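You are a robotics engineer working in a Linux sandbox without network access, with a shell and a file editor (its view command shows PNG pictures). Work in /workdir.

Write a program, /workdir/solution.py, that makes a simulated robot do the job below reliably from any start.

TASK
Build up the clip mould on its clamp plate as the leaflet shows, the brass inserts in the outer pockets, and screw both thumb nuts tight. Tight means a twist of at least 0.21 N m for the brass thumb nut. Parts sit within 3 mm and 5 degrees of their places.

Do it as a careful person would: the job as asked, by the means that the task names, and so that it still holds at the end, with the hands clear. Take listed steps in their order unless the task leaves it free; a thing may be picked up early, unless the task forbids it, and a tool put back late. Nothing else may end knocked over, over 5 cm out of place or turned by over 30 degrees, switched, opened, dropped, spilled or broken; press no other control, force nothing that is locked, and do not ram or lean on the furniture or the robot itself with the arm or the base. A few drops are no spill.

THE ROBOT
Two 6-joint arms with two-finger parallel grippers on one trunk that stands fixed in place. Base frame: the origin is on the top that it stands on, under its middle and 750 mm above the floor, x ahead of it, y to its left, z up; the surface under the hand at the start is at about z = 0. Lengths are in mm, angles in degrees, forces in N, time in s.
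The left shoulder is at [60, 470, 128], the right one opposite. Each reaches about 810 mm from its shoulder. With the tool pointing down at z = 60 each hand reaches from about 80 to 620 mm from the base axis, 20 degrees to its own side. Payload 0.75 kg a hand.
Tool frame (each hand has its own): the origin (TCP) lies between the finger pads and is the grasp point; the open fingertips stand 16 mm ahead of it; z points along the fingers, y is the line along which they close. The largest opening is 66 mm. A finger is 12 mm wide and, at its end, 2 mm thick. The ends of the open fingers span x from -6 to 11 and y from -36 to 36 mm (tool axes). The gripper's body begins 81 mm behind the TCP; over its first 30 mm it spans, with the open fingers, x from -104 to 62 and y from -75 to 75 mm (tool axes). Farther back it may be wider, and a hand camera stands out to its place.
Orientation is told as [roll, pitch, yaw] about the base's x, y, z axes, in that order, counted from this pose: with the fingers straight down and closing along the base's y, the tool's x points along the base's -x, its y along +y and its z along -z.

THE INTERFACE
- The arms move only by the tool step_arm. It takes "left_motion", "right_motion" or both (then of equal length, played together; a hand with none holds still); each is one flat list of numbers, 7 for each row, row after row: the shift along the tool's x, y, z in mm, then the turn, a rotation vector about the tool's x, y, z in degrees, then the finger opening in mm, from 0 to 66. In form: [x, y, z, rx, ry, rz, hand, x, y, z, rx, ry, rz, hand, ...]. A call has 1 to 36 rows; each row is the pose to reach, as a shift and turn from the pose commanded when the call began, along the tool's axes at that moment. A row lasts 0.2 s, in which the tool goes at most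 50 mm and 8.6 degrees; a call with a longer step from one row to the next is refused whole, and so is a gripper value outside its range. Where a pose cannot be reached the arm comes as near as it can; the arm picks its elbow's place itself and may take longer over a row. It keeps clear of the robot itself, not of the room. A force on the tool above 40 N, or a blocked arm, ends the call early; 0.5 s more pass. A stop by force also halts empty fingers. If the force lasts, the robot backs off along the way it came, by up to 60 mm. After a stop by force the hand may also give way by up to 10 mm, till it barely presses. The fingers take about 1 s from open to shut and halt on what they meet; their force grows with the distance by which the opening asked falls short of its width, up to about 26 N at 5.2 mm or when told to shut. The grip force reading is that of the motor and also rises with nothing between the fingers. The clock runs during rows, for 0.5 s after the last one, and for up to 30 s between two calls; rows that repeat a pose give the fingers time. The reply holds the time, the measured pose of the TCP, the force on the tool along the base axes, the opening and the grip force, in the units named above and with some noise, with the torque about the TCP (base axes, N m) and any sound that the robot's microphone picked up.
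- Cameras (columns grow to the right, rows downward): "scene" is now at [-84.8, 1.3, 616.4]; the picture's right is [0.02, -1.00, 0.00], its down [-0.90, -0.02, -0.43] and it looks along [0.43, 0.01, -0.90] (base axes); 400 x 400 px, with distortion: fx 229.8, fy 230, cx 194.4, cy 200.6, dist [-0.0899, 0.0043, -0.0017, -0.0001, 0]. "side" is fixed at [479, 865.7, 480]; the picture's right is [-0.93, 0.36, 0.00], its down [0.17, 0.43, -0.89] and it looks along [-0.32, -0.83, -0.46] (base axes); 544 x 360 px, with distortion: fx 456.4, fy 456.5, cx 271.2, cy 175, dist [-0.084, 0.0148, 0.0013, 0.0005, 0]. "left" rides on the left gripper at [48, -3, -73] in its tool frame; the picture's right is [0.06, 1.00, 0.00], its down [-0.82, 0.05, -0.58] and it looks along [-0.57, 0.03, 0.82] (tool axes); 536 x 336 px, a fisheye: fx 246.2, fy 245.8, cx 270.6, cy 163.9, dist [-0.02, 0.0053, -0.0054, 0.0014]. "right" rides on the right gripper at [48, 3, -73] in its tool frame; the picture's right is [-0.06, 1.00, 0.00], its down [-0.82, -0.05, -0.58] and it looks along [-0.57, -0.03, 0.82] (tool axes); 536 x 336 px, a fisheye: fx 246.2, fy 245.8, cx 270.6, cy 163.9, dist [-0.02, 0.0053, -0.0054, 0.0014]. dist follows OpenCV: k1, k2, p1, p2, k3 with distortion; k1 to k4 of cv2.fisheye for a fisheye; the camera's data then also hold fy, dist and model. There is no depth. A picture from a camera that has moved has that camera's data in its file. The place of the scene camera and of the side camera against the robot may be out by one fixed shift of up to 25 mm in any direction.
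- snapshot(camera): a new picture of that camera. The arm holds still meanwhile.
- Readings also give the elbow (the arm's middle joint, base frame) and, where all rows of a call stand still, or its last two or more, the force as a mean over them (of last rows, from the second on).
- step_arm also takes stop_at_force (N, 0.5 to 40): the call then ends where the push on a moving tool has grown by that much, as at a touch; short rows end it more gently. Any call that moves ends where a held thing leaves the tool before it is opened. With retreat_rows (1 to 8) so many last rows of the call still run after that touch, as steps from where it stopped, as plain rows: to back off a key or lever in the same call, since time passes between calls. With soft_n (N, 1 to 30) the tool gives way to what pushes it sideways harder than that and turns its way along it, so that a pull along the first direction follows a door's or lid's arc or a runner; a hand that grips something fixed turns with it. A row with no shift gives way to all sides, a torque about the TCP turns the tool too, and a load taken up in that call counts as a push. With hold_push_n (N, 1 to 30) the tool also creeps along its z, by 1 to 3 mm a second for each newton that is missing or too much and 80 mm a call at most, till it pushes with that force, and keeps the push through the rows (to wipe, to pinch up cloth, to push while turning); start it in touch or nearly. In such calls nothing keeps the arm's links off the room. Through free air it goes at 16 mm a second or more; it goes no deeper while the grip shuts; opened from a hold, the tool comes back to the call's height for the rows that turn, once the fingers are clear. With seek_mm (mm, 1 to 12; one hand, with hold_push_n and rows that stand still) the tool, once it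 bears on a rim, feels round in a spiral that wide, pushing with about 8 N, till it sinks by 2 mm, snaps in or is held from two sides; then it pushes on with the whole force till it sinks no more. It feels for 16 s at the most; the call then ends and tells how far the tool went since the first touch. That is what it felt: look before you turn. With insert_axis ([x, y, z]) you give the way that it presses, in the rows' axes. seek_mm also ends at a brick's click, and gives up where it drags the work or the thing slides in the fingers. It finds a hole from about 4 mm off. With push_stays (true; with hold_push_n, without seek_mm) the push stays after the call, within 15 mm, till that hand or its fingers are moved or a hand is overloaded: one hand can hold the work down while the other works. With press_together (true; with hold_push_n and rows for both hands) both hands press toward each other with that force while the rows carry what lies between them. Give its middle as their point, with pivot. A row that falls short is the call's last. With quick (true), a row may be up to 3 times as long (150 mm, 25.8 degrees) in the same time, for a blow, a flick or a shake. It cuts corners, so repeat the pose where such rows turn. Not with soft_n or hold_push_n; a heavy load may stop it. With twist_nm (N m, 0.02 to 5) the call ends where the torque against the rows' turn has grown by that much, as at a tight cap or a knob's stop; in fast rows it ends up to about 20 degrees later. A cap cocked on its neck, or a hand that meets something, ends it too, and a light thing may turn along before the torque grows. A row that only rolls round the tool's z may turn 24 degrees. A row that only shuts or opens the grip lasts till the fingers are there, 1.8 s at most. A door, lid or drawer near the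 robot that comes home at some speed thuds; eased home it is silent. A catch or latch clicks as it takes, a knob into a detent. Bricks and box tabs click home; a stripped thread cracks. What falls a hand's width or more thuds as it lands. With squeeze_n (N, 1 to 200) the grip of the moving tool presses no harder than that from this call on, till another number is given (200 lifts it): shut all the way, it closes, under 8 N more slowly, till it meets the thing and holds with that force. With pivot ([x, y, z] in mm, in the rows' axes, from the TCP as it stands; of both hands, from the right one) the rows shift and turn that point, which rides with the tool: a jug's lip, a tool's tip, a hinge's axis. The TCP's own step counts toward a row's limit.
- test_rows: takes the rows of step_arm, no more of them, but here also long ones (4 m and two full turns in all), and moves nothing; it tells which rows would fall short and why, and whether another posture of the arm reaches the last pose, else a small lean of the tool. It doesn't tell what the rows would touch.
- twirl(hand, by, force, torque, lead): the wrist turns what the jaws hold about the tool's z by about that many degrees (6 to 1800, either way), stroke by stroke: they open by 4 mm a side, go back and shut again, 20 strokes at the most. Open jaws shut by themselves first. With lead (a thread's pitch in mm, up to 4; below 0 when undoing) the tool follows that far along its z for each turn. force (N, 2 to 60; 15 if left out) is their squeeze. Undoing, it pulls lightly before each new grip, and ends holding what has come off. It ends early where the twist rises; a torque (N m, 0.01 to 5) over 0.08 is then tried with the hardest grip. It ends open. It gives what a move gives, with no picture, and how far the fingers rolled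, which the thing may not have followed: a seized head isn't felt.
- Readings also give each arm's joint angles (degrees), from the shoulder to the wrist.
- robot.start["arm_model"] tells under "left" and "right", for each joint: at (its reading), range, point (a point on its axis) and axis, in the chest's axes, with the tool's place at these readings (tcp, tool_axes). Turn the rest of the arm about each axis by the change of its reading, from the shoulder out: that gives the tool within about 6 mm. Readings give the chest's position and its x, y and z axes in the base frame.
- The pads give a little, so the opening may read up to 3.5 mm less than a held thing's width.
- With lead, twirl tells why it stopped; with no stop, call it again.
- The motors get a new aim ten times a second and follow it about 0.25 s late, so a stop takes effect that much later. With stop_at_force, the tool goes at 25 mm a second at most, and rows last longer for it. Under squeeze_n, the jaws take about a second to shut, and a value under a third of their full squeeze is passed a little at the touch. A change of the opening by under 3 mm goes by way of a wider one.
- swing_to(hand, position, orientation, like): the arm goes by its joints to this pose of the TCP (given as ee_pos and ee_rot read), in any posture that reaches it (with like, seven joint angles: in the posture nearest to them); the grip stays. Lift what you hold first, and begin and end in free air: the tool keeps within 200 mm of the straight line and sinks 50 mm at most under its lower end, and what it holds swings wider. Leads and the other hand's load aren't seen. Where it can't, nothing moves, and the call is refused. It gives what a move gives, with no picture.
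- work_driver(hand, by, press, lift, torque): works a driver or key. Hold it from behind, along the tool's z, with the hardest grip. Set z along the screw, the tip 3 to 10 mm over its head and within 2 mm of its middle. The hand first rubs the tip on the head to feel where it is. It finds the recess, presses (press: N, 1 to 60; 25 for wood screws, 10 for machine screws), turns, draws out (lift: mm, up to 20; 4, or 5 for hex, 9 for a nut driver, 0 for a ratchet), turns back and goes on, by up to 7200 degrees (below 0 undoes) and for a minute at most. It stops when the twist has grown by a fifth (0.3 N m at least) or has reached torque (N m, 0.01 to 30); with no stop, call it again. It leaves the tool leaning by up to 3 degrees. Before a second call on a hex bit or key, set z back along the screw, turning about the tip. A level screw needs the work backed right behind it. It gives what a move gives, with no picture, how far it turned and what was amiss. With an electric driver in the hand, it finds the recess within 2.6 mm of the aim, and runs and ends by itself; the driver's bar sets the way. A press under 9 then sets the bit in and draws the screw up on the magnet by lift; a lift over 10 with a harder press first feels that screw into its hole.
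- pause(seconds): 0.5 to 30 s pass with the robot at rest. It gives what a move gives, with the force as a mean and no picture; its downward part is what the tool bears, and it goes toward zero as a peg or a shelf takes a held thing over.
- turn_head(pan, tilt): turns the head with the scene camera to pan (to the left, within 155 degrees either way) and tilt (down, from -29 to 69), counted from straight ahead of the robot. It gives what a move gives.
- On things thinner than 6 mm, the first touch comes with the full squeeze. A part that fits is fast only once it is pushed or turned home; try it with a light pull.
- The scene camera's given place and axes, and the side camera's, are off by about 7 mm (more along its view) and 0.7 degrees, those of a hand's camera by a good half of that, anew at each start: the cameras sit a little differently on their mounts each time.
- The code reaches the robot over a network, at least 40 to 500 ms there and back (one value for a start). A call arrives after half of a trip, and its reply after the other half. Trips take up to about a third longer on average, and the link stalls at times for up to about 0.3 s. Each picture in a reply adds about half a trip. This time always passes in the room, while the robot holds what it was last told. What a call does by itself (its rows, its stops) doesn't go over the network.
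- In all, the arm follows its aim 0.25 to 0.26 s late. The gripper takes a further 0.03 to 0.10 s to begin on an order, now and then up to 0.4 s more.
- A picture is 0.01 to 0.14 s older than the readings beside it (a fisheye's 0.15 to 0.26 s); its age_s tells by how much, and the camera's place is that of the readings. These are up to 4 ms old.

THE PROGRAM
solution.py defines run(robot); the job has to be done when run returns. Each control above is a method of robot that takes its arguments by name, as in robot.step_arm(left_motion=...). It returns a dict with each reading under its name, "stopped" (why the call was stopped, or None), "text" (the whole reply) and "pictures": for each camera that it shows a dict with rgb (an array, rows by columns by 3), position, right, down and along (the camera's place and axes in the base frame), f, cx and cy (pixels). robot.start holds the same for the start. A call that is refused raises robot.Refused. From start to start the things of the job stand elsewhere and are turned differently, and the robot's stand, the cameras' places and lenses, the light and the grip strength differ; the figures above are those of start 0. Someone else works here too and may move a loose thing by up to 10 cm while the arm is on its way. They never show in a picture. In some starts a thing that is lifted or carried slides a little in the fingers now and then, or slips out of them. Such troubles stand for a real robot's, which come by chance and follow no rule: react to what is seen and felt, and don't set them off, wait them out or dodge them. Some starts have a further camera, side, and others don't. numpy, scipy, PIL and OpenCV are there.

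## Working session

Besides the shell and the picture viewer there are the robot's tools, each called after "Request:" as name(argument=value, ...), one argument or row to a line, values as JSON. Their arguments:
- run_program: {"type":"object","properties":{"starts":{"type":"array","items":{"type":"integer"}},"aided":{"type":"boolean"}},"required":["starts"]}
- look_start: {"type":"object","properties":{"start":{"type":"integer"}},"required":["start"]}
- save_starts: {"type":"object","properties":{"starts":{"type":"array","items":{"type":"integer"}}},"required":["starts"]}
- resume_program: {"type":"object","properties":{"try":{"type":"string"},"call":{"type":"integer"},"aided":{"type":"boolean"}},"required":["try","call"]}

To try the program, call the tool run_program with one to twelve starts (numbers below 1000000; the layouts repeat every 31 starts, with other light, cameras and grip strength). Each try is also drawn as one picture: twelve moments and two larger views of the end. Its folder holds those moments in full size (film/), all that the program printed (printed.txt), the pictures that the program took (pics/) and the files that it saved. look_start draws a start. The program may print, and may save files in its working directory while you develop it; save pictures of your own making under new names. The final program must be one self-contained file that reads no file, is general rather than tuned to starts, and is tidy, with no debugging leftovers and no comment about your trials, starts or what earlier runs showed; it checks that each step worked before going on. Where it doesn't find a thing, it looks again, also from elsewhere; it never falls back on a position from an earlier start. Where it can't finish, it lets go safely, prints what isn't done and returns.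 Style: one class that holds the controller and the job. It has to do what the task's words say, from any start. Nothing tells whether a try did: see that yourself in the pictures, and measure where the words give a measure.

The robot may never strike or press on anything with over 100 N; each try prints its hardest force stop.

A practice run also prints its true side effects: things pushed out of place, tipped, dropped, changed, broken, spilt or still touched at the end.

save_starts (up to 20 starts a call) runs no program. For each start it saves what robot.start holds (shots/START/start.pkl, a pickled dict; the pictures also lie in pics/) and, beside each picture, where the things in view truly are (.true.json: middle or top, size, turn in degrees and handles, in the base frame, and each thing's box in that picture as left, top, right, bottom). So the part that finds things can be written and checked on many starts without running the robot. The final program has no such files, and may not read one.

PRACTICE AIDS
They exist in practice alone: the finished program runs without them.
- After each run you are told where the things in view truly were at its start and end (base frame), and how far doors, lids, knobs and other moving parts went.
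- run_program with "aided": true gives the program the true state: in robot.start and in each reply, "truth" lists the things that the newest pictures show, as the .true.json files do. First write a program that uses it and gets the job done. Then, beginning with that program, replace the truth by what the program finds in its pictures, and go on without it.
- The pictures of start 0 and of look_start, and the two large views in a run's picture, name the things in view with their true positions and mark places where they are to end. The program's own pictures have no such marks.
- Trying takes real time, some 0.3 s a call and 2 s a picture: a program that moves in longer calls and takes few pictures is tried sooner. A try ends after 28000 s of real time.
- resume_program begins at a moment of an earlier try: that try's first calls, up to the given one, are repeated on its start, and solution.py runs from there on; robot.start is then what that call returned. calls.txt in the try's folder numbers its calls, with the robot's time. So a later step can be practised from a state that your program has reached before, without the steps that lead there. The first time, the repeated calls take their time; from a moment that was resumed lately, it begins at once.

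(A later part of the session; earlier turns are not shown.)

Request:
run_program(
  starts=[1,4,6,7,11,14,17,27,29],
)

```text
start 1: the program ran to its end; ended at 117 s after 46 calls; force stops 0; side effects: none; picture: runs/019_start1/film.png
truly, at the start (base frame, mm): blue spacer block middle [147.0, 64.0, 17.0], turned 87.0 degrees; yellow return spring middle [104.0, 211.0, 12.0], turned -105.0 degrees; thick black washer middle [457.0, -192.0, 16.0], turned -88.0 degrees; blue spacer block middle [101.0, 161.0, 17.0], turned 75.0 degrees; yellow return spring middle [403.0, 140.0, 12.0], turned -140.0 degrees; thick black washer middle [462.0, -296.0, 16.0], turned -88.0 degrees; red ejector plate middle [321.0, 227.0, 29.0], turned 57.0 degrees; pocketed core plate middle [433.0, 406.0, 9.0], turned 60.0 degrees; brass core insert middle [246.0, -185.0, 8.0], turned -75.0 degrees; black core insert middle [383.0, -151.0, 8.0], turned -73.0 degrees; black core insert middle [129.0, -164.0, 8.0], turned 143.0 degrees; brass core insert middle [390.0, -291.0, 8.0], turned 83.0 degrees; cavity cover plate middle [423.0, 4.0, 11.0], turned -64.0 degrees; copper sprue bush middle [131.0, -65.0, 12.0], turned -147.0 degrees; steel locating ring middle [383.0, -219.0, 5.0], turned 113.0 degrees; brass thumb nut middle [202.0, -259.0, 9.0], turned 126.0 degrees
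truly, at the end (base frame, mm): blue spacer block middle [147.0, 64.0, 17.0], turned 87.0 degrees; yellow return spring middle [104.0, 211.0, 12.0], turned -105.0 degrees; thick black washer middle [457.0, -192.0, 16.0], turned -88.0 degrees; blue spacer block middle [101.0, 161.0, 17.0], turned 75.0 degrees; yellow return spring middle [403.0, 140.0, 12.0], turned -140.0 degrees; thick black washer middle [462.0, -296.0, 16.0], turned -88.0 degrees; red ejector plate middle [321.0, 227.0, 29.0], turned 57.0 degrees; pocketed core plate middle [433.0, 406.0, 9.0], turned 60.0 degrees; brass core insert middle [246.0, -185.0, 8.0], turned -75.0 degrees; black core insert middle [383.0, -151.0, 8.0], turned -73.0 degrees; black core insert middle [129.0, -164.0, 8.0], turned 143.0 degrees; brass core insert middle [390.0, -291.0, 8.0], turned 83.0 degrees; cavity cover plate middle [423.0, 4.0, 11.0], turned -64.0 degrees; copper sprue bush middle [131.0, -65.0, 12.0], turned -147.0 degrees; steel locating ring middle [383.0, -219.0, 5.0], turned 113.0 degrees; brass thumb nut middle [202.0, -259.0, 9.0], turned 126.0 degrees

start 4: the program crashed; ended at 64 s after 28 calls; force stops 0; side effects: none; picture: runs/019_start4/film.png
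truly, at the start (base frame, mm): blue spacer block middle [373.0, 251.0, 17.0], turned -54.0 degrees; yellow return spring middle [211.0, 283.0, 12.0], turned -171.0 degrees; thick black washer middle [494.0, -135.0, 16.0], turned -108.0 degrees; blue spacer block middle [-1.0, 208.0, 17.0], turned 53.0 degrees; yellow return spring middle [446.0, 400.0, 12.0], turned 114.0 degrees; thick black washer middle [462.0, -234.0, 16.0], turned -108.0 degrees; red ejector plate middle [137.0, 82.0, 29.0], turned -174.0 degrees; pocketed core plate middle [322.0, 455.0, 9.0], turned 76.0 degrees; brass core insert middle [146.0, -57.0, 8.0], turned -49.0 degrees; black core insert middle [402.0, 13.0, 8.0], turned -117.0 degrees; black core insert middle [60.0, -138.0, 8.0], turned -12.0 degrees; brass core insert middle [212.0, -90.0, 8.0], turned -66.0 degrees; cavity cover plate middle [417.0, 118.0, 11.0], turned 147.0 degrees; copper sprue bush middle [282.0, -131.0, 12.0], turned 173.0 degrees; steel locating ring middle [412.0, -50.0, 5.0], turned -24.0 degrees; brass thumb nut middle [351.0, -282.0, 9.0], turned -73.0 degrees
truly, at the end (base frame, mm): blue spacer block middle [373.0, 251.0, 17.0], turned -54.0 degrees; yellow return spring middle [211.0, 283.0, 12.0], turned -171.0 degrees; thick black washer middle [494.0, -135.0, 16.0], turned -108.0 degrees; blue spacer block middle [-1.0, 208.0, 17.0], turned 53.0 degrees; yellow return spring middle [446.0, 400.0, 12.0], turned 114.0 degrees; thick black washer middle [462.0, -234.0, 16.0], turned -108.0 degrees; red ejector plate middle [137.0, 82.0, 29.0], turned -174.0 degrees; pocketed core plate middle [322.0, 455.0, 9.0], turned 76.0 degrees; brass core insert middle [146.0, -57.0, 8.0], turned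 -49.0 degrees; black core insert middle [402.0, 13.0, 8.0], turned -117.0 degrees; black core insert middle [60.0, -138.0, 8.0], turned -12.0 degrees; brass core insert middle [212.0, -90.0, 8.0], turned -66.0 degrees; cavity cover plate middle [417.0, 118.0, 11.0], turned 147.0 degrees; copper sprue bush middle [282.0, -131.0, 12.0], turned 173.0 degrees; steel locating ring middle [412.0, -50.0, 5.0], turned -24.0 degrees; brass thumb nut middle [351.0, -282.0, 9.0], turned -73.0 degrees
Traceback (most recent call last):
  File "solution.py", line 1181, in run
    b.calibrate(a);say(a.name,b.state[a.errors][:15],b.state[MOULD])
    ~~~~~~~~~~~^^^
  File "solution.py", line 1023, in calibrate
    seen += self.sight(arm, self.look(arm), model(self.built), MOULD)
            ~~~~~~~~~~^^^^^^^^^^^^^^^^^^^^^^^^^^^^^^^^^^^^^^^^^^^^^^^
  File "solution.py", line 799, in sight
    found = locate(view, shape, prior, S, [(arm.held.kind.shape, arm.held.T)] if arm.held else [])
  File "solution.py", line 1156, in locate
    r = _locate(view, shape, start, doubt, others)
  File "solution.py", line 370, in locate
    starts = search(view, shape, prior, 2.5 * spread[:3] + 1, turns, others, 2 + len(turns) // 5)
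  File "solution.py", line 350, in search
    slope = sum(lookup(s, at) * normal[:, i, None] for i, s in enumerate(view.slopes))
  File "solution.py", line 350, in <genexpr>
    slope = sum(lookup(s, at) * normal[:, i, None] for i, s in enumerate(view.slopes))
                ~~~~~~^^^^^^^
  File "solution.py", line 134, in lookup
    return cv2.remap(image, pixels[..., 0].astype(np.float32), pixels[..., 1].astype(np.float32),
           ~~~~~~~~~^^^^^^^^^^^^^^^^^^^^^^^^^^^^^^^^^^^^^^^^^^^^^^^^^^^^^^^^^^^^^^^^^^^^^^^^^^^^^
cv2.error: OpenCV(4.12.0) /io/opencv/modules/imgproc/src/imgwarp.cpp:1713: error: (-215:Assertion failed) dst.cols < SHRT_MAX && dst.rows < SHRT_MAX && src.cols < SHRT_MAX && src.rows < SHRT_MAX in function 'remap'

start 6: the program ran to its end; ended at 109 s after 46 calls; force stops 0; side effects: none; picture: runs/019_start6/film.png
truly, at the start (base frame, mm): blue spacer block middle [429.0, 4.0, 17.0], turned 25.0 degrees; yellow return spring middle [76.0, -15.0, 12.0], turned 180.0 degrees; thick black washer middle [391.0, -244.0, 16.0], turned -119.0 degrees; blue spacer block middle [239.0, 146.0, 17.0], turned -71.0 degrees; yellow return spring middle [508.0, 148.0, 12.0], turned -58.0 degrees; thick black washer middle [340.0, -335.0, 16.0], turned -119.0 degrees; red ejector plate middle [129.0, 298.0, 29.0], turned -152.0 degrees; pocketed core plate middle [346.0, 286.0, 9.0], turned -132.0 degrees; brass core insert middle [56.0, -87.0, 8.0], turned -115.0 degrees; black core insert middle [334.0, -136.0, 8.0], turned -99.0 degrees; black core insert middle [190.0, -309.0, 8.0], turned -100.0 degrees; brass core insert middle [271.0, -260.0, 8.0], turned -50.0 degrees; cavity cover plate middle [341.0, 25.0, 11.0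], turned 99.0 degrees; copper sprue bush middle [423.0, -155.0, 12.0], turned -171.0 degrees; steel locating ring middle [123.0, -123.0, 5.0], turned -9.0 degrees; brass thumb nut middle [104.0, -345.0, 9.0], turned 90.0 degrees
truly, at the end (base frame, mm): blue spacer block middle [429.0, 4.0, 17.0], turned 25.0 degrees; yellow return spring middle [76.0, -15.0, 12.0], turned 180.0 degrees; thick black washer middle [391.0, -244.0, 16.0], turned -119.0 degrees; blue spacer block middle [239.0, 146.0, 17.0], turned -71.0 degrees; yellow return spring middle [508.0, 148.0, 12.0], turned -58.0 degrees; thick black washer middle [340.0, -335.0, 16.0], turned -119.0 degrees; red ejector plate middle [129.0, 298.0, 29.0], turned -152.0 degrees; pocketed core plate middle [346.0, 286.0, 9.0], turned -132.0 degrees; brass core insert middle [56.0, -87.0, 8.0], turned -115.0 degrees; black core insert middle [334.0, -136.0, 8.0], turned -99.0 degrees; black core insert middle [190.0, -309.0, 8.0], turned -100.0 degrees; brass core insert middle [271.0, -260.0, 8.0], turned -50.0 degrees; cavity cover plate middle [341.0, 25.0, 11.0], turned 99.0 degrees; copper sprue bush middle [423.0, -155.0, 12.0], turned -171.0 degrees; steel locating ring middle [123.0, -123.0, 5.0], turned -9.0 degrees; brass thumb nut middle [104.0, -345.0, 9.0], turned 90.0 degrees

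start 7: the program ran to its end; ended at 125 s after 46 calls; force stops 0; side effects: none; picture: runs/019_start7/film.png
truly, at the start (base frame, mm): blue spacer block middle [86.0, 269.0, 17.0], turned -129.0 degrees; yellow return spring middle [277.0, 409.0, 12.0], turned -119.0 degrees; thick black washer middle [402.0, -179.0, 16.0], turned -61.0 degrees; blue spacer block middle [231.0, 251.0, 17.0], turned 21.0 degrees; yellow return spring middle [310.0, 255.0, 12.0], turned -76.0 degrees; thick black washer middle [453.0, -270.0, 16.0], turned -61.0 degrees; red ejector plate middle [34.0, 133.0, 29.0], turned -72.0 degrees; pocketed core plate middle [432.0, 224.0, 9.0], turned -93.0 degrees; brass core insert middle [225.0, -206.0, 8.0], turned -96.0 degrees; black core insert middle [305.0, -152.0, 8.0], turned -111.0 degrees; black core insert middle [173.0, -161.0, 8.0], turned -87.0 degrees; brass core insert middle [199.0, -259.0, 8.0], turned -98.0 degrees; cavity cover plate middle [431.0, 44.0, 11.0], turned 88.0 degrees; copper sprue bush middle [195.0, -9.0, 12.0], turned 89.0 degrees; steel locating ring middle [372.0, -100.0, 5.0], turned -24.0 degrees; brass thumb nut middle [334.0, -358.0, 9.0], turned 84.0 degrees
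truly, at the end (base frame, mm): blue spacer block middle [86.0, 269.0, 17.0], turned -129.0 degrees; yellow return spring middle [277.0, 409.0, 12.0], turned -119.0 degrees; thick black washer middle [402.0, -179.0, 16.0], turned -61.0 degrees; blue spacer block middle [231.0, 251.0, 17.0], turned 21.0 degrees; yellow return spring middle [310.0, 255.0, 12.0], turned -76.0 degrees; thick black washer middle [453.0, -270.0, 16.0], turned -61.0 degrees; red ejector plate middle [34.0, 133.0, 29.0], turned -72.0 degrees; pocketed core plate middle [432.0, 224.0, 9.0], turned -93.0 degrees; brass core insert middle [225.0, -206.0, 8.0], turned -96.0 degrees; black core insert middle [305.0, -152.0, 8.0], turned -111.0 degrees; black core insert middle [173.0, -161.0, 8.0], turned -87.0 degrees; brass core insert middle [199.0, -259.0, 8.0], turned -98.0 degrees; cavity cover plate middle [431.0, 44.0, 11.0], turned 88.0 degrees; copper sprue bush middle [195.0, -9.0, 12.0], turned 89.0 degrees; steel locating ring middle [372.0, -100.0, 5.0], turned -24.0 degrees; brass thumb nut middle [334.0, -358.0, 9.0], turned 84.0 degrees

start 11: the program crashed; ended at 72 s after 28 calls; force stops 0; side effects: none; picture: runs/019_start11/film.png
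truly, at the start (base frame, mm): blue spacer block middle [232.0, 411.0, 17.0], turned 82.0 degrees; yellow return spring middle [383.0, 602.0, 12.0], turned -66.0 degrees; thick black washer middle [467.0, -35.0, 16.0], turned -91.0 degrees; blue spacer block middle [311.0, 408.0, 17.0], turned -54.0 degrees; yellow return spring middle [228.0, 587.0, 12.0], turned -24.0 degrees; thick black washer middle [465.0, -139.0, 16.0], turned -91.0 degrees; red ejector plate middle [172.0, 146.0, 29.0], turned 103.0 degrees; pocketed core plate middle [422.0, 337.0, 9.0], turned -89.0 degrees; brass core insert middle [195.0, 20.0, 8.0], turned -82.0 degrees; black core insert middle [266.0, -17.0, 8.0], turned -115.0 degrees; black core insert middle [168.0, -152.0, 8.0], turned 146.0 degrees; brass core insert middle [238.0, -125.0, 8.0], turned -9.0 degrees; cavity cover plate middle [439.0, 153.0, 11.0], turned 67.0 degrees; copper sprue bush middle [187.0, -43.0, 12.0], turned -12.0 degrees; steel locating ring middle [56.0, 136.0, 5.0], turned -79.0 degrees; brass thumb nut middle [392.0, -45.0, 9.0], turned -118.0 degrees
truly, at the end (base frame, mm): blue spacer block middle [232.0, 411.0, 17.0], turned 82.0 degrees; yellow return spring middle [383.0, 602.0, 12.0], turned -66.0 degrees; thick black washer middle [467.0, -35.0, 16.0], turned -91.0 degrees; blue spacer block middle [311.0, 408.0, 17.0], turned -54.0 degrees; yellow return spring middle [228.0, 587.0, 12.0], turned -24.0 degrees; thick black washer middle [465.0, -139.0, 16.0], turned -91.0 degrees; red ejector plate middle [172.0, 146.0, 29.0], turned 103.0 degrees; pocketed core plate middle [422.0, 337.0, 9.0], turned -89.0 degrees; brass core insert middle [195.0, 20.0, 8.0], turned -82.0 degrees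; black core insert middle [266.0, -17.0, 8.0], turned -115.0 degrees; black core insert middle [168.0, -152.0, 8.0], turned 146.0 degrees; brass core insert middle [238.0, -125.0, 8.0], turned -9.0 degrees; cavity cover plate middle [439.0, 153.0, 11.0], turned 67.0 degrees; copper sprue bush middle [187.0, -43.0, 12.0], turned -12.0 degrees; steel locating ring middle [56.0, 136.0, 5.0], turned -79.0 degrees; brass thumb nut middle [392.0, -45.0, 9.0], turned -118.0 degrees
Traceback (most recent call last):
  File "solution.py", line 1181, in run
    b.calibrate(a);say(a.name,b.state[a.errors][:15],b.state[MOULD])
    ~~~~~~~~~~~^^^
  File "solution.py", line 1023, in calibrate
    seen += self.sight(arm, self.look(arm), model(self.built), MOULD)
            ~~~~~~~~~~^^^^^^^^^^^^^^^^^^^^^^^^^^^^^^^^^^^^^^^^^^^^^^^
  File "solution.py", line 799, in sight
    found = locate(view, shape, prior, S, [(arm.held.kind.shape, arm.held.T)] if arm.held else [])
  File "solution.py", line 1156, in locate
    r = _locate(view, shape, start, doubt, others)
  File "solution.py", line 370, in locate
    starts = search(view, shape, prior, 2.5 * spread[:3] + 1, turns, others, 2 + len(turns) // 5)
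  File "solution.py", line 350, in search
    slope = sum(lookup(s, at) * normal[:, i, None] for i, s in enumerate(view.slopes))
  File "solution.py", line 350, in <genexpr>
    slope = sum(lookup(s, at) * normal[:, i, None] for i, s in enumerate(view.slopes))
                ~~~~~~^^^^^^^
  File "solution.py", line 134, in lookup
    return cv2.remap(image, pixels[..., 0].astype(np.float32), pixels[..., 1].astype(np.float32),
           ~~~~~~~~~^^^^^^^^^^^^^^^^^^^^^^^^^^^^^^^^^^^^^^^^^^^^^^^^^^^^^^^^^^^^^^^^^^^^^^^^^^^^^
cv2.error: OpenCV(4.12.0) /io/opencv/modules/imgproc/src/imgwarp.cpp:1713: error: (-215:Assertion failed) dst.cols < SHRT_MAX && dst.rows < SHRT_MAX && src.cols < SHRT_MAX && src.rows < SHRT_MAX in function 'remap'

start 14: the program ran to its end; ended at 108 s after 46 calls; force stops 0; side effects: none; picture: runs/019_start14/film.png
truly, at the start (base frame, mm): blue spacer block middle [75.0, 295.0, 17.0], turned 96.0 degrees; yellow return spring middle [134.0, 239.0, 12.0], turned -100.0 degrees; thick black washer middle [444.0, -102.0, 16.0], turned -83.0 degrees; blue spacer block middle [611.0, 283.0, 17.0], turned -16.0 degrees; yellow return spring middle [178.0, 262.0, 12.0], turned -111.0 degrees; thick black washer middle [457.0, -205.0, 16.0], turned -83.0 degrees; red ejector plate middle [334.0, 383.0, 29.0], turned -40.0 degrees; pocketed core plate middle [450.0, 300.0, 9.0], turned -87.0 degrees; brass core insert middle [107.0, -87.0, 8.0], turned 62.0 degrees; black core insert middle [349.0, -184.0, 8.0], turned -163.0 degrees; black core insert middle [105.0, -141.0, 8.0], turned -62.0 degrees; brass core insert middle [416.0, -285.0, 8.0], turned 0.0 degrees; cavity cover plate middle [399.0, 93.0, 11.0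], turned -72.0 degrees; copper sprue bush middle [405.0, -38.0, 12.0], turned -66.0 degrees; steel locating ring middle [151.0, 30.0, 5.0], turned -122.0 degrees; brass thumb nut middle [343.0, -347.0, 9.0], turned 107.0 degrees
truly, at the end (base frame, mm): blue spacer block middle [75.0, 295.0, 17.0], turned 96.0 degrees; yellow return spring middle [134.0, 239.0, 12.0], turned -100.0 degrees; thick black washer middle [444.0, -102.0, 16.0], turned -83.0 degrees; blue spacer block middle [611.0, 283.0, 17.0], turned -16.0 degrees; yellow return spring middle [178.0, 262.0, 12.0], turned -111.0 degrees; thick black washer middle [457.0, -205.0, 16.0], turned -83.0 degrees; red ejector plate middle [334.0, 383.0, 29.0], turned -40.0 degrees; pocketed core plate middle [450.0, 300.0, 9.0], turned -87.0 degrees; brass core insert middle [107.0, -87.0, 8.0], turned 62.0 degrees; black core insert middle [349.0, -184.0, 8.0], turned -163.0 degrees; black core insert middle [105.0, -141.0, 8.0], turned -62.0 degrees; brass core insert middle [416.0, -285.0, 8.0], turned 0.0 degrees; cavity cover plate middle [399.0, 93.0, 11.0], turned -72.0 degrees; copper sprue bush middle [405.0, -38.0, 12.0], turned -66.0 degrees; steel locating ring middle [151.0, 30.0, 5.0], turned -122.0 degrees; brass thumb nut middle [343.0, -347.0, 9.0], turned 107.0 degrees

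start 17: the program crashed; ended at 68 s after 28 calls; force stops 0; side effects: none; picture: runs/019_start17/film.png
truly, at the start (base frame, mm): blue spacer block middle [135.0, 223.0, 17.0], turned -82.0 degrees; yellow return spring middle [313.0, 350.0, 12.0], turned -109.0 degrees; thick black washer middle [446.0, 70.0, 16.0], turned -82.0 degrees; blue spacer block middle [165.0, 334.0, 17.0], turned -107.0 degrees; yellow return spring middle [208.0, 241.0, 12.0], turned 3.0 degrees; thick black washer middle [461.0, -33.0, 16.0], turned -82.0 degrees; red ejector plate middle [342.0, 473.0, 29.0], turned 23.0 degrees; pocketed core plate middle [159.0, 602.0, 9.0], turned 164.0 degrees; brass core insert middle [140.0, 22.0, 8.0], turned -89.0 degrees; black core insert middle [345.0, 66.0, 8.0], turned -98.0 degrees; black core insert middle [111.0, 76.0, 8.0], turned -74.0 degrees; brass core insert middle [240.0, -85.0, 8.0], turned 161.0 degrees; cavity cover plate middle [441.0, 211.0, 11.0], turned -79.0 degrees; copper sprue bush middle [347.0, 135.0, 12.0], turned -68.0 degrees; steel locating ring middle [454.0, -150.0, 5.0], turned 79.0 degrees; brass thumb nut middle [111.0, -133.0, 9.0], turned -10.0 degrees
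truly, at the end (base frame, mm): blue spacer block middle [135.0, 223.0, 17.0], turned -82.0 degrees; yellow return spring middle [313.0, 350.0, 12.0], turned -109.0 degrees; thick black washer middle [446.0, 70.0, 16.0], turned -82.0 degrees; blue spacer block middle [165.0, 334.0, 17.0], turned -107.0 degrees; yellow return spring middle [208.0, 241.0, 12.0], turned 3.0 degrees; thick black washer middle [461.0, -33.0, 16.0], turned -82.0 degrees; red ejector plate middle [342.0, 473.0, 29.0], turned 23.0 degrees; pocketed core plate middle [159.0, 602.0, 9.0], turned 164.0 degrees; brass core insert middle [140.0, 22.0, 8.0], turned -89.0 degrees; black core insert middle [345.0, 66.0, 8.0], turned -98.0 degrees; black core insert middle [111.0, 76.0, 8.0], turned -74.0 degrees; brass core insert middle [240.0, -85.0, 8.0], turned 161.0 degrees; cavity cover plate middle [441.0, 211.0, 11.0], turned -79.0 degrees; copper sprue bush middle [347.0, 135.0, 12.0], turned -68.0 degrees; steel locating ring middle [454.0, -150.0, 5.0], turned 79.0 degrees; brass thumb nut middle [111.0, -133.0, 9.0], turned -10.0 degrees
Traceback (most recent call last):
  File "solution.py", line 1181, in run
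    b.calibrate(a);say(a.name,b.state[a.errors][:15],b.state[MOULD])
    ~~~~~~~~~~~^^^
  File "solution.py", line 1023, in calibrate
    seen += self.sight(arm, self.look(arm), model(self.built), MOULD)
            ~~~~~~~~~~^^^^^^^^^^^^^^^^^^^^^^^^^^^^^^^^^^^^^^^^^^^^^^^
  File "solution.py", line 799, in sight
    found = locate(view, shape, prior, S, [(arm.held.kind.shape, arm.held.T)] if arm.held else [])
  File "solution.py", line 1156, in locate
    r = _locate(view, shape, start, doubt, others)
  File "solution.py", line 370, in locate
    starts = search(view, shape, prior, 2.5 * spread[:3] + 1, turns, others, 2 + len(turns) // 5)
  File "solution.py", line 350, in search
    slope = sum(lookup(s, at) * normal[:, i, None] for i, s in enumerate(view.slopes))
  File "solution.py", line 350, in <genexpr>
    slope = sum(lookup(s, at) * normal[:, i, None] for i, s in enumerate(view.slopes))
                ~~~~~~^^^^^^^
  File "solution.py", line 134, in lookup
    return cv2.remap(image, pixels[..., 0].astype(np.float32), pixels[..., 1].astype(np.float32),
           ~~~~~~~~~^^^^^^^^^^^^^^^^^^^^^^^^^^^^^^^^^^^^^^^^^^^^^^^^^^^^^^^^^^^^^^^^^^^^^^^^^^^^^
cv2.error: OpenCV(4.12.0) /io/opencv/modules/imgproc/src/imgwarp.cpp:1713: error: (-215:Assertion failed) dst.cols < SHRT_MAX && dst.rows < SHRT_MAX && src.cols < SHRT_MAX && src.rows < SHRT_MAX in function 'remap'

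start 27: the program ran to its end; ended at 128 s after 46 calls; force stops 0; side effects: none; picture: runs/019_start27/film.png
truly, at the start (base frame, mm): blue spacer block middle [195.0, 165.0, 17.0], turned 36.0 degrees; yellow return spring middle [351.0, 94.0, 12.0], turned 150.0 degrees; thick black washer middle [454.0, -204.0, 16.0], turned -89.0 degrees; blue spacer block middle [179.0, 294.0, 17.0], turned 13.0 degrees; yellow return spring middle [127.0, 148.0, 12.0], turned 163.0 degrees; thick black washer middle [456.0, -308.0, 16.0], turned -89.0 degrees; red ejector plate middle [338.0, 217.0, 29.0], turned -47.0 degrees; pocketed core plate middle [505.0, 327.0, 9.0], turned 10.0 degrees; brass core insert middle [350.0, -101.0, 8.0], turned 87.0 degrees; black core insert middle [353.0, -154.0, 8.0], turned -101.0 degrees; black core insert middle [164.0, -114.0, 8.0], turned 94.0 degrees; brass core insert middle [268.0, -155.0, 8.0], turned -9.0 degrees; cavity cover plate middle [436.0, -50.0, 11.0], turned -103.0 degrees; copper sprue bush middle [374.0, -381.0, 12.0], turned -41.0 degrees; steel locating ring middle [104.0, -15.0, 5.0], turned 108.0 degrees; brass thumb nut middle [123.0, -341.0, 9.0], turned -51.0 degrees
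truly, at the end (base frame, mm): blue spacer block middle [195.0, 165.0, 17.0], turned 36.0 degrees; yellow return spring middle [351.0, 94.0, 12.0], turned 150.0 degrees; thick black washer middle [454.0, -204.0, 16.0], turned -89.0 degrees; blue spacer block middle [179.0, 294.0, 17.0], turned 13.0 degrees; yellow return spring middle [127.0, 148.0, 12.0], turned 163.0 degrees; thick black washer middle [456.0, -308.0, 16.0], turned -89.0 degrees; red ejector plate middle [338.0, 217.0, 29.0], turned -47.0 degrees; pocketed core plate middle [505.0, 327.0, 9.0], turned 10.0 degrees; brass core insert middle [350.0, -101.0, 8.0], turned 87.0 degrees; black core insert middle [353.0, -154.0, 8.0], turned -101.0 degrees; black core insert middle [164.0, -114.0, 8.0], turned 94.0 degrees; brass core insert middle [268.0, -155.0, 8.0], turned -9.0 degrees; cavity cover plate middle [436.0, -50.0, 11.0], turned -103.0 degrees; copper sprue bush middle [374.0, -381.0, 12.0], turned -41.0 degrees; steel locating ring middle [104.0, -15.0, 5.0], turned 108.0 degrees; brass thumb nut middle [123.0, -341.0, 9.0], turned -51.0 degrees

start 29: the program ran to its end; ended at 124 s after 46 calls; force stops 0; side effects: none; picture: runs/019_start29/film.png
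truly, at the start (base frame, mm): blue spacer block middle [167.0, 343.0, 17.0], turned 12.0 degrees; yellow return spring middle [261.0, 194.0, 12.0], turned 89.0 degrees; thick black washer middle [453.0, -100.0, 16.0], turned -83.0 degrees; blue spacer block middle [400.0, 186.0, 17.0], turned -55.0 degrees; yellow return spring middle [187.0, 48.0, 12.0], turned -60.0 degrees; thick black washer middle [466.0, -203.0, 16.0], turned -83.0 degrees; red ejector plate middle [396.0, 294.0, 29.0], turned 91.0 degrees; pocketed core plate middle [546.0, 328.0, 9.0], turned 1.0 degrees; brass core insert middle [185.0, -98.0, 8.0], turned -86.0 degrees; black core insert middle [328.0, -122.0, 8.0], turned -117.0 degrees; black core insert middle [98.0, -194.0, 8.0], turned -33.0 degrees; brass core insert middle [368.0, -200.0, 8.0], turned -94.0 degrees; cavity cover plate middle [415.0, 25.0, 11.0], turned -56.0 degrees; copper sprue bush middle [391.0, -146.0, 12.0], turned -106.0 degrees; steel locating ring middle [496.0, -373.0, 5.0], turned -60.0 degrees; brass thumb nut middle [282.0, -356.0, 9.0], turned -67.0 degrees
truly, at the end (base frame, mm): blue spacer block middle [167.0, 343.0, 17.0], turned 12.0 degrees; yellow return spring middle [261.0, 194.0, 12.0], turned 89.0 degrees; thick black washer middle [453.0, -100.0, 16.0], turned -83.0 degrees; blue spacer block middle [400.0, 186.0, 17.0], turned -55.0 degrees; yellow return spring middle [187.0, 48.0, 12.0], turned -60.0 degrees; thick black washer middle [466.0, -203.0, 16.0], turned -83.0 degrees; red ejector plate middle [396.0, 294.0, 29.0], turned 91.0 degrees; pocketed core plate middle [546.0, 328.0, 9.0], turned 1.0 degrees; brass core insert middle [185.0, -98.0, 8.0], turned -86.0 degrees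; black core insert middle [328.0, -122.0, 8.0], turned -117.0 degrees; black core insert middle [98.0, -194.0, 8.0], turned -33.0 degrees; brass core insert middle [368.0, -200.0, 8.0], turned -94.0 degrees; cavity cover plate middle [415.0, 25.0, 11.0], turned -56.0 degrees; copper sprue bush middle [391.0, -146.0, 12.0], turned -106.0 degrees; steel locating ring middle [496.0, -373.0, 5.0], turned -60.0 degrees; brass thumb nut middle [282.0, -356.0, 9.0], turned -67.0 degrees
```

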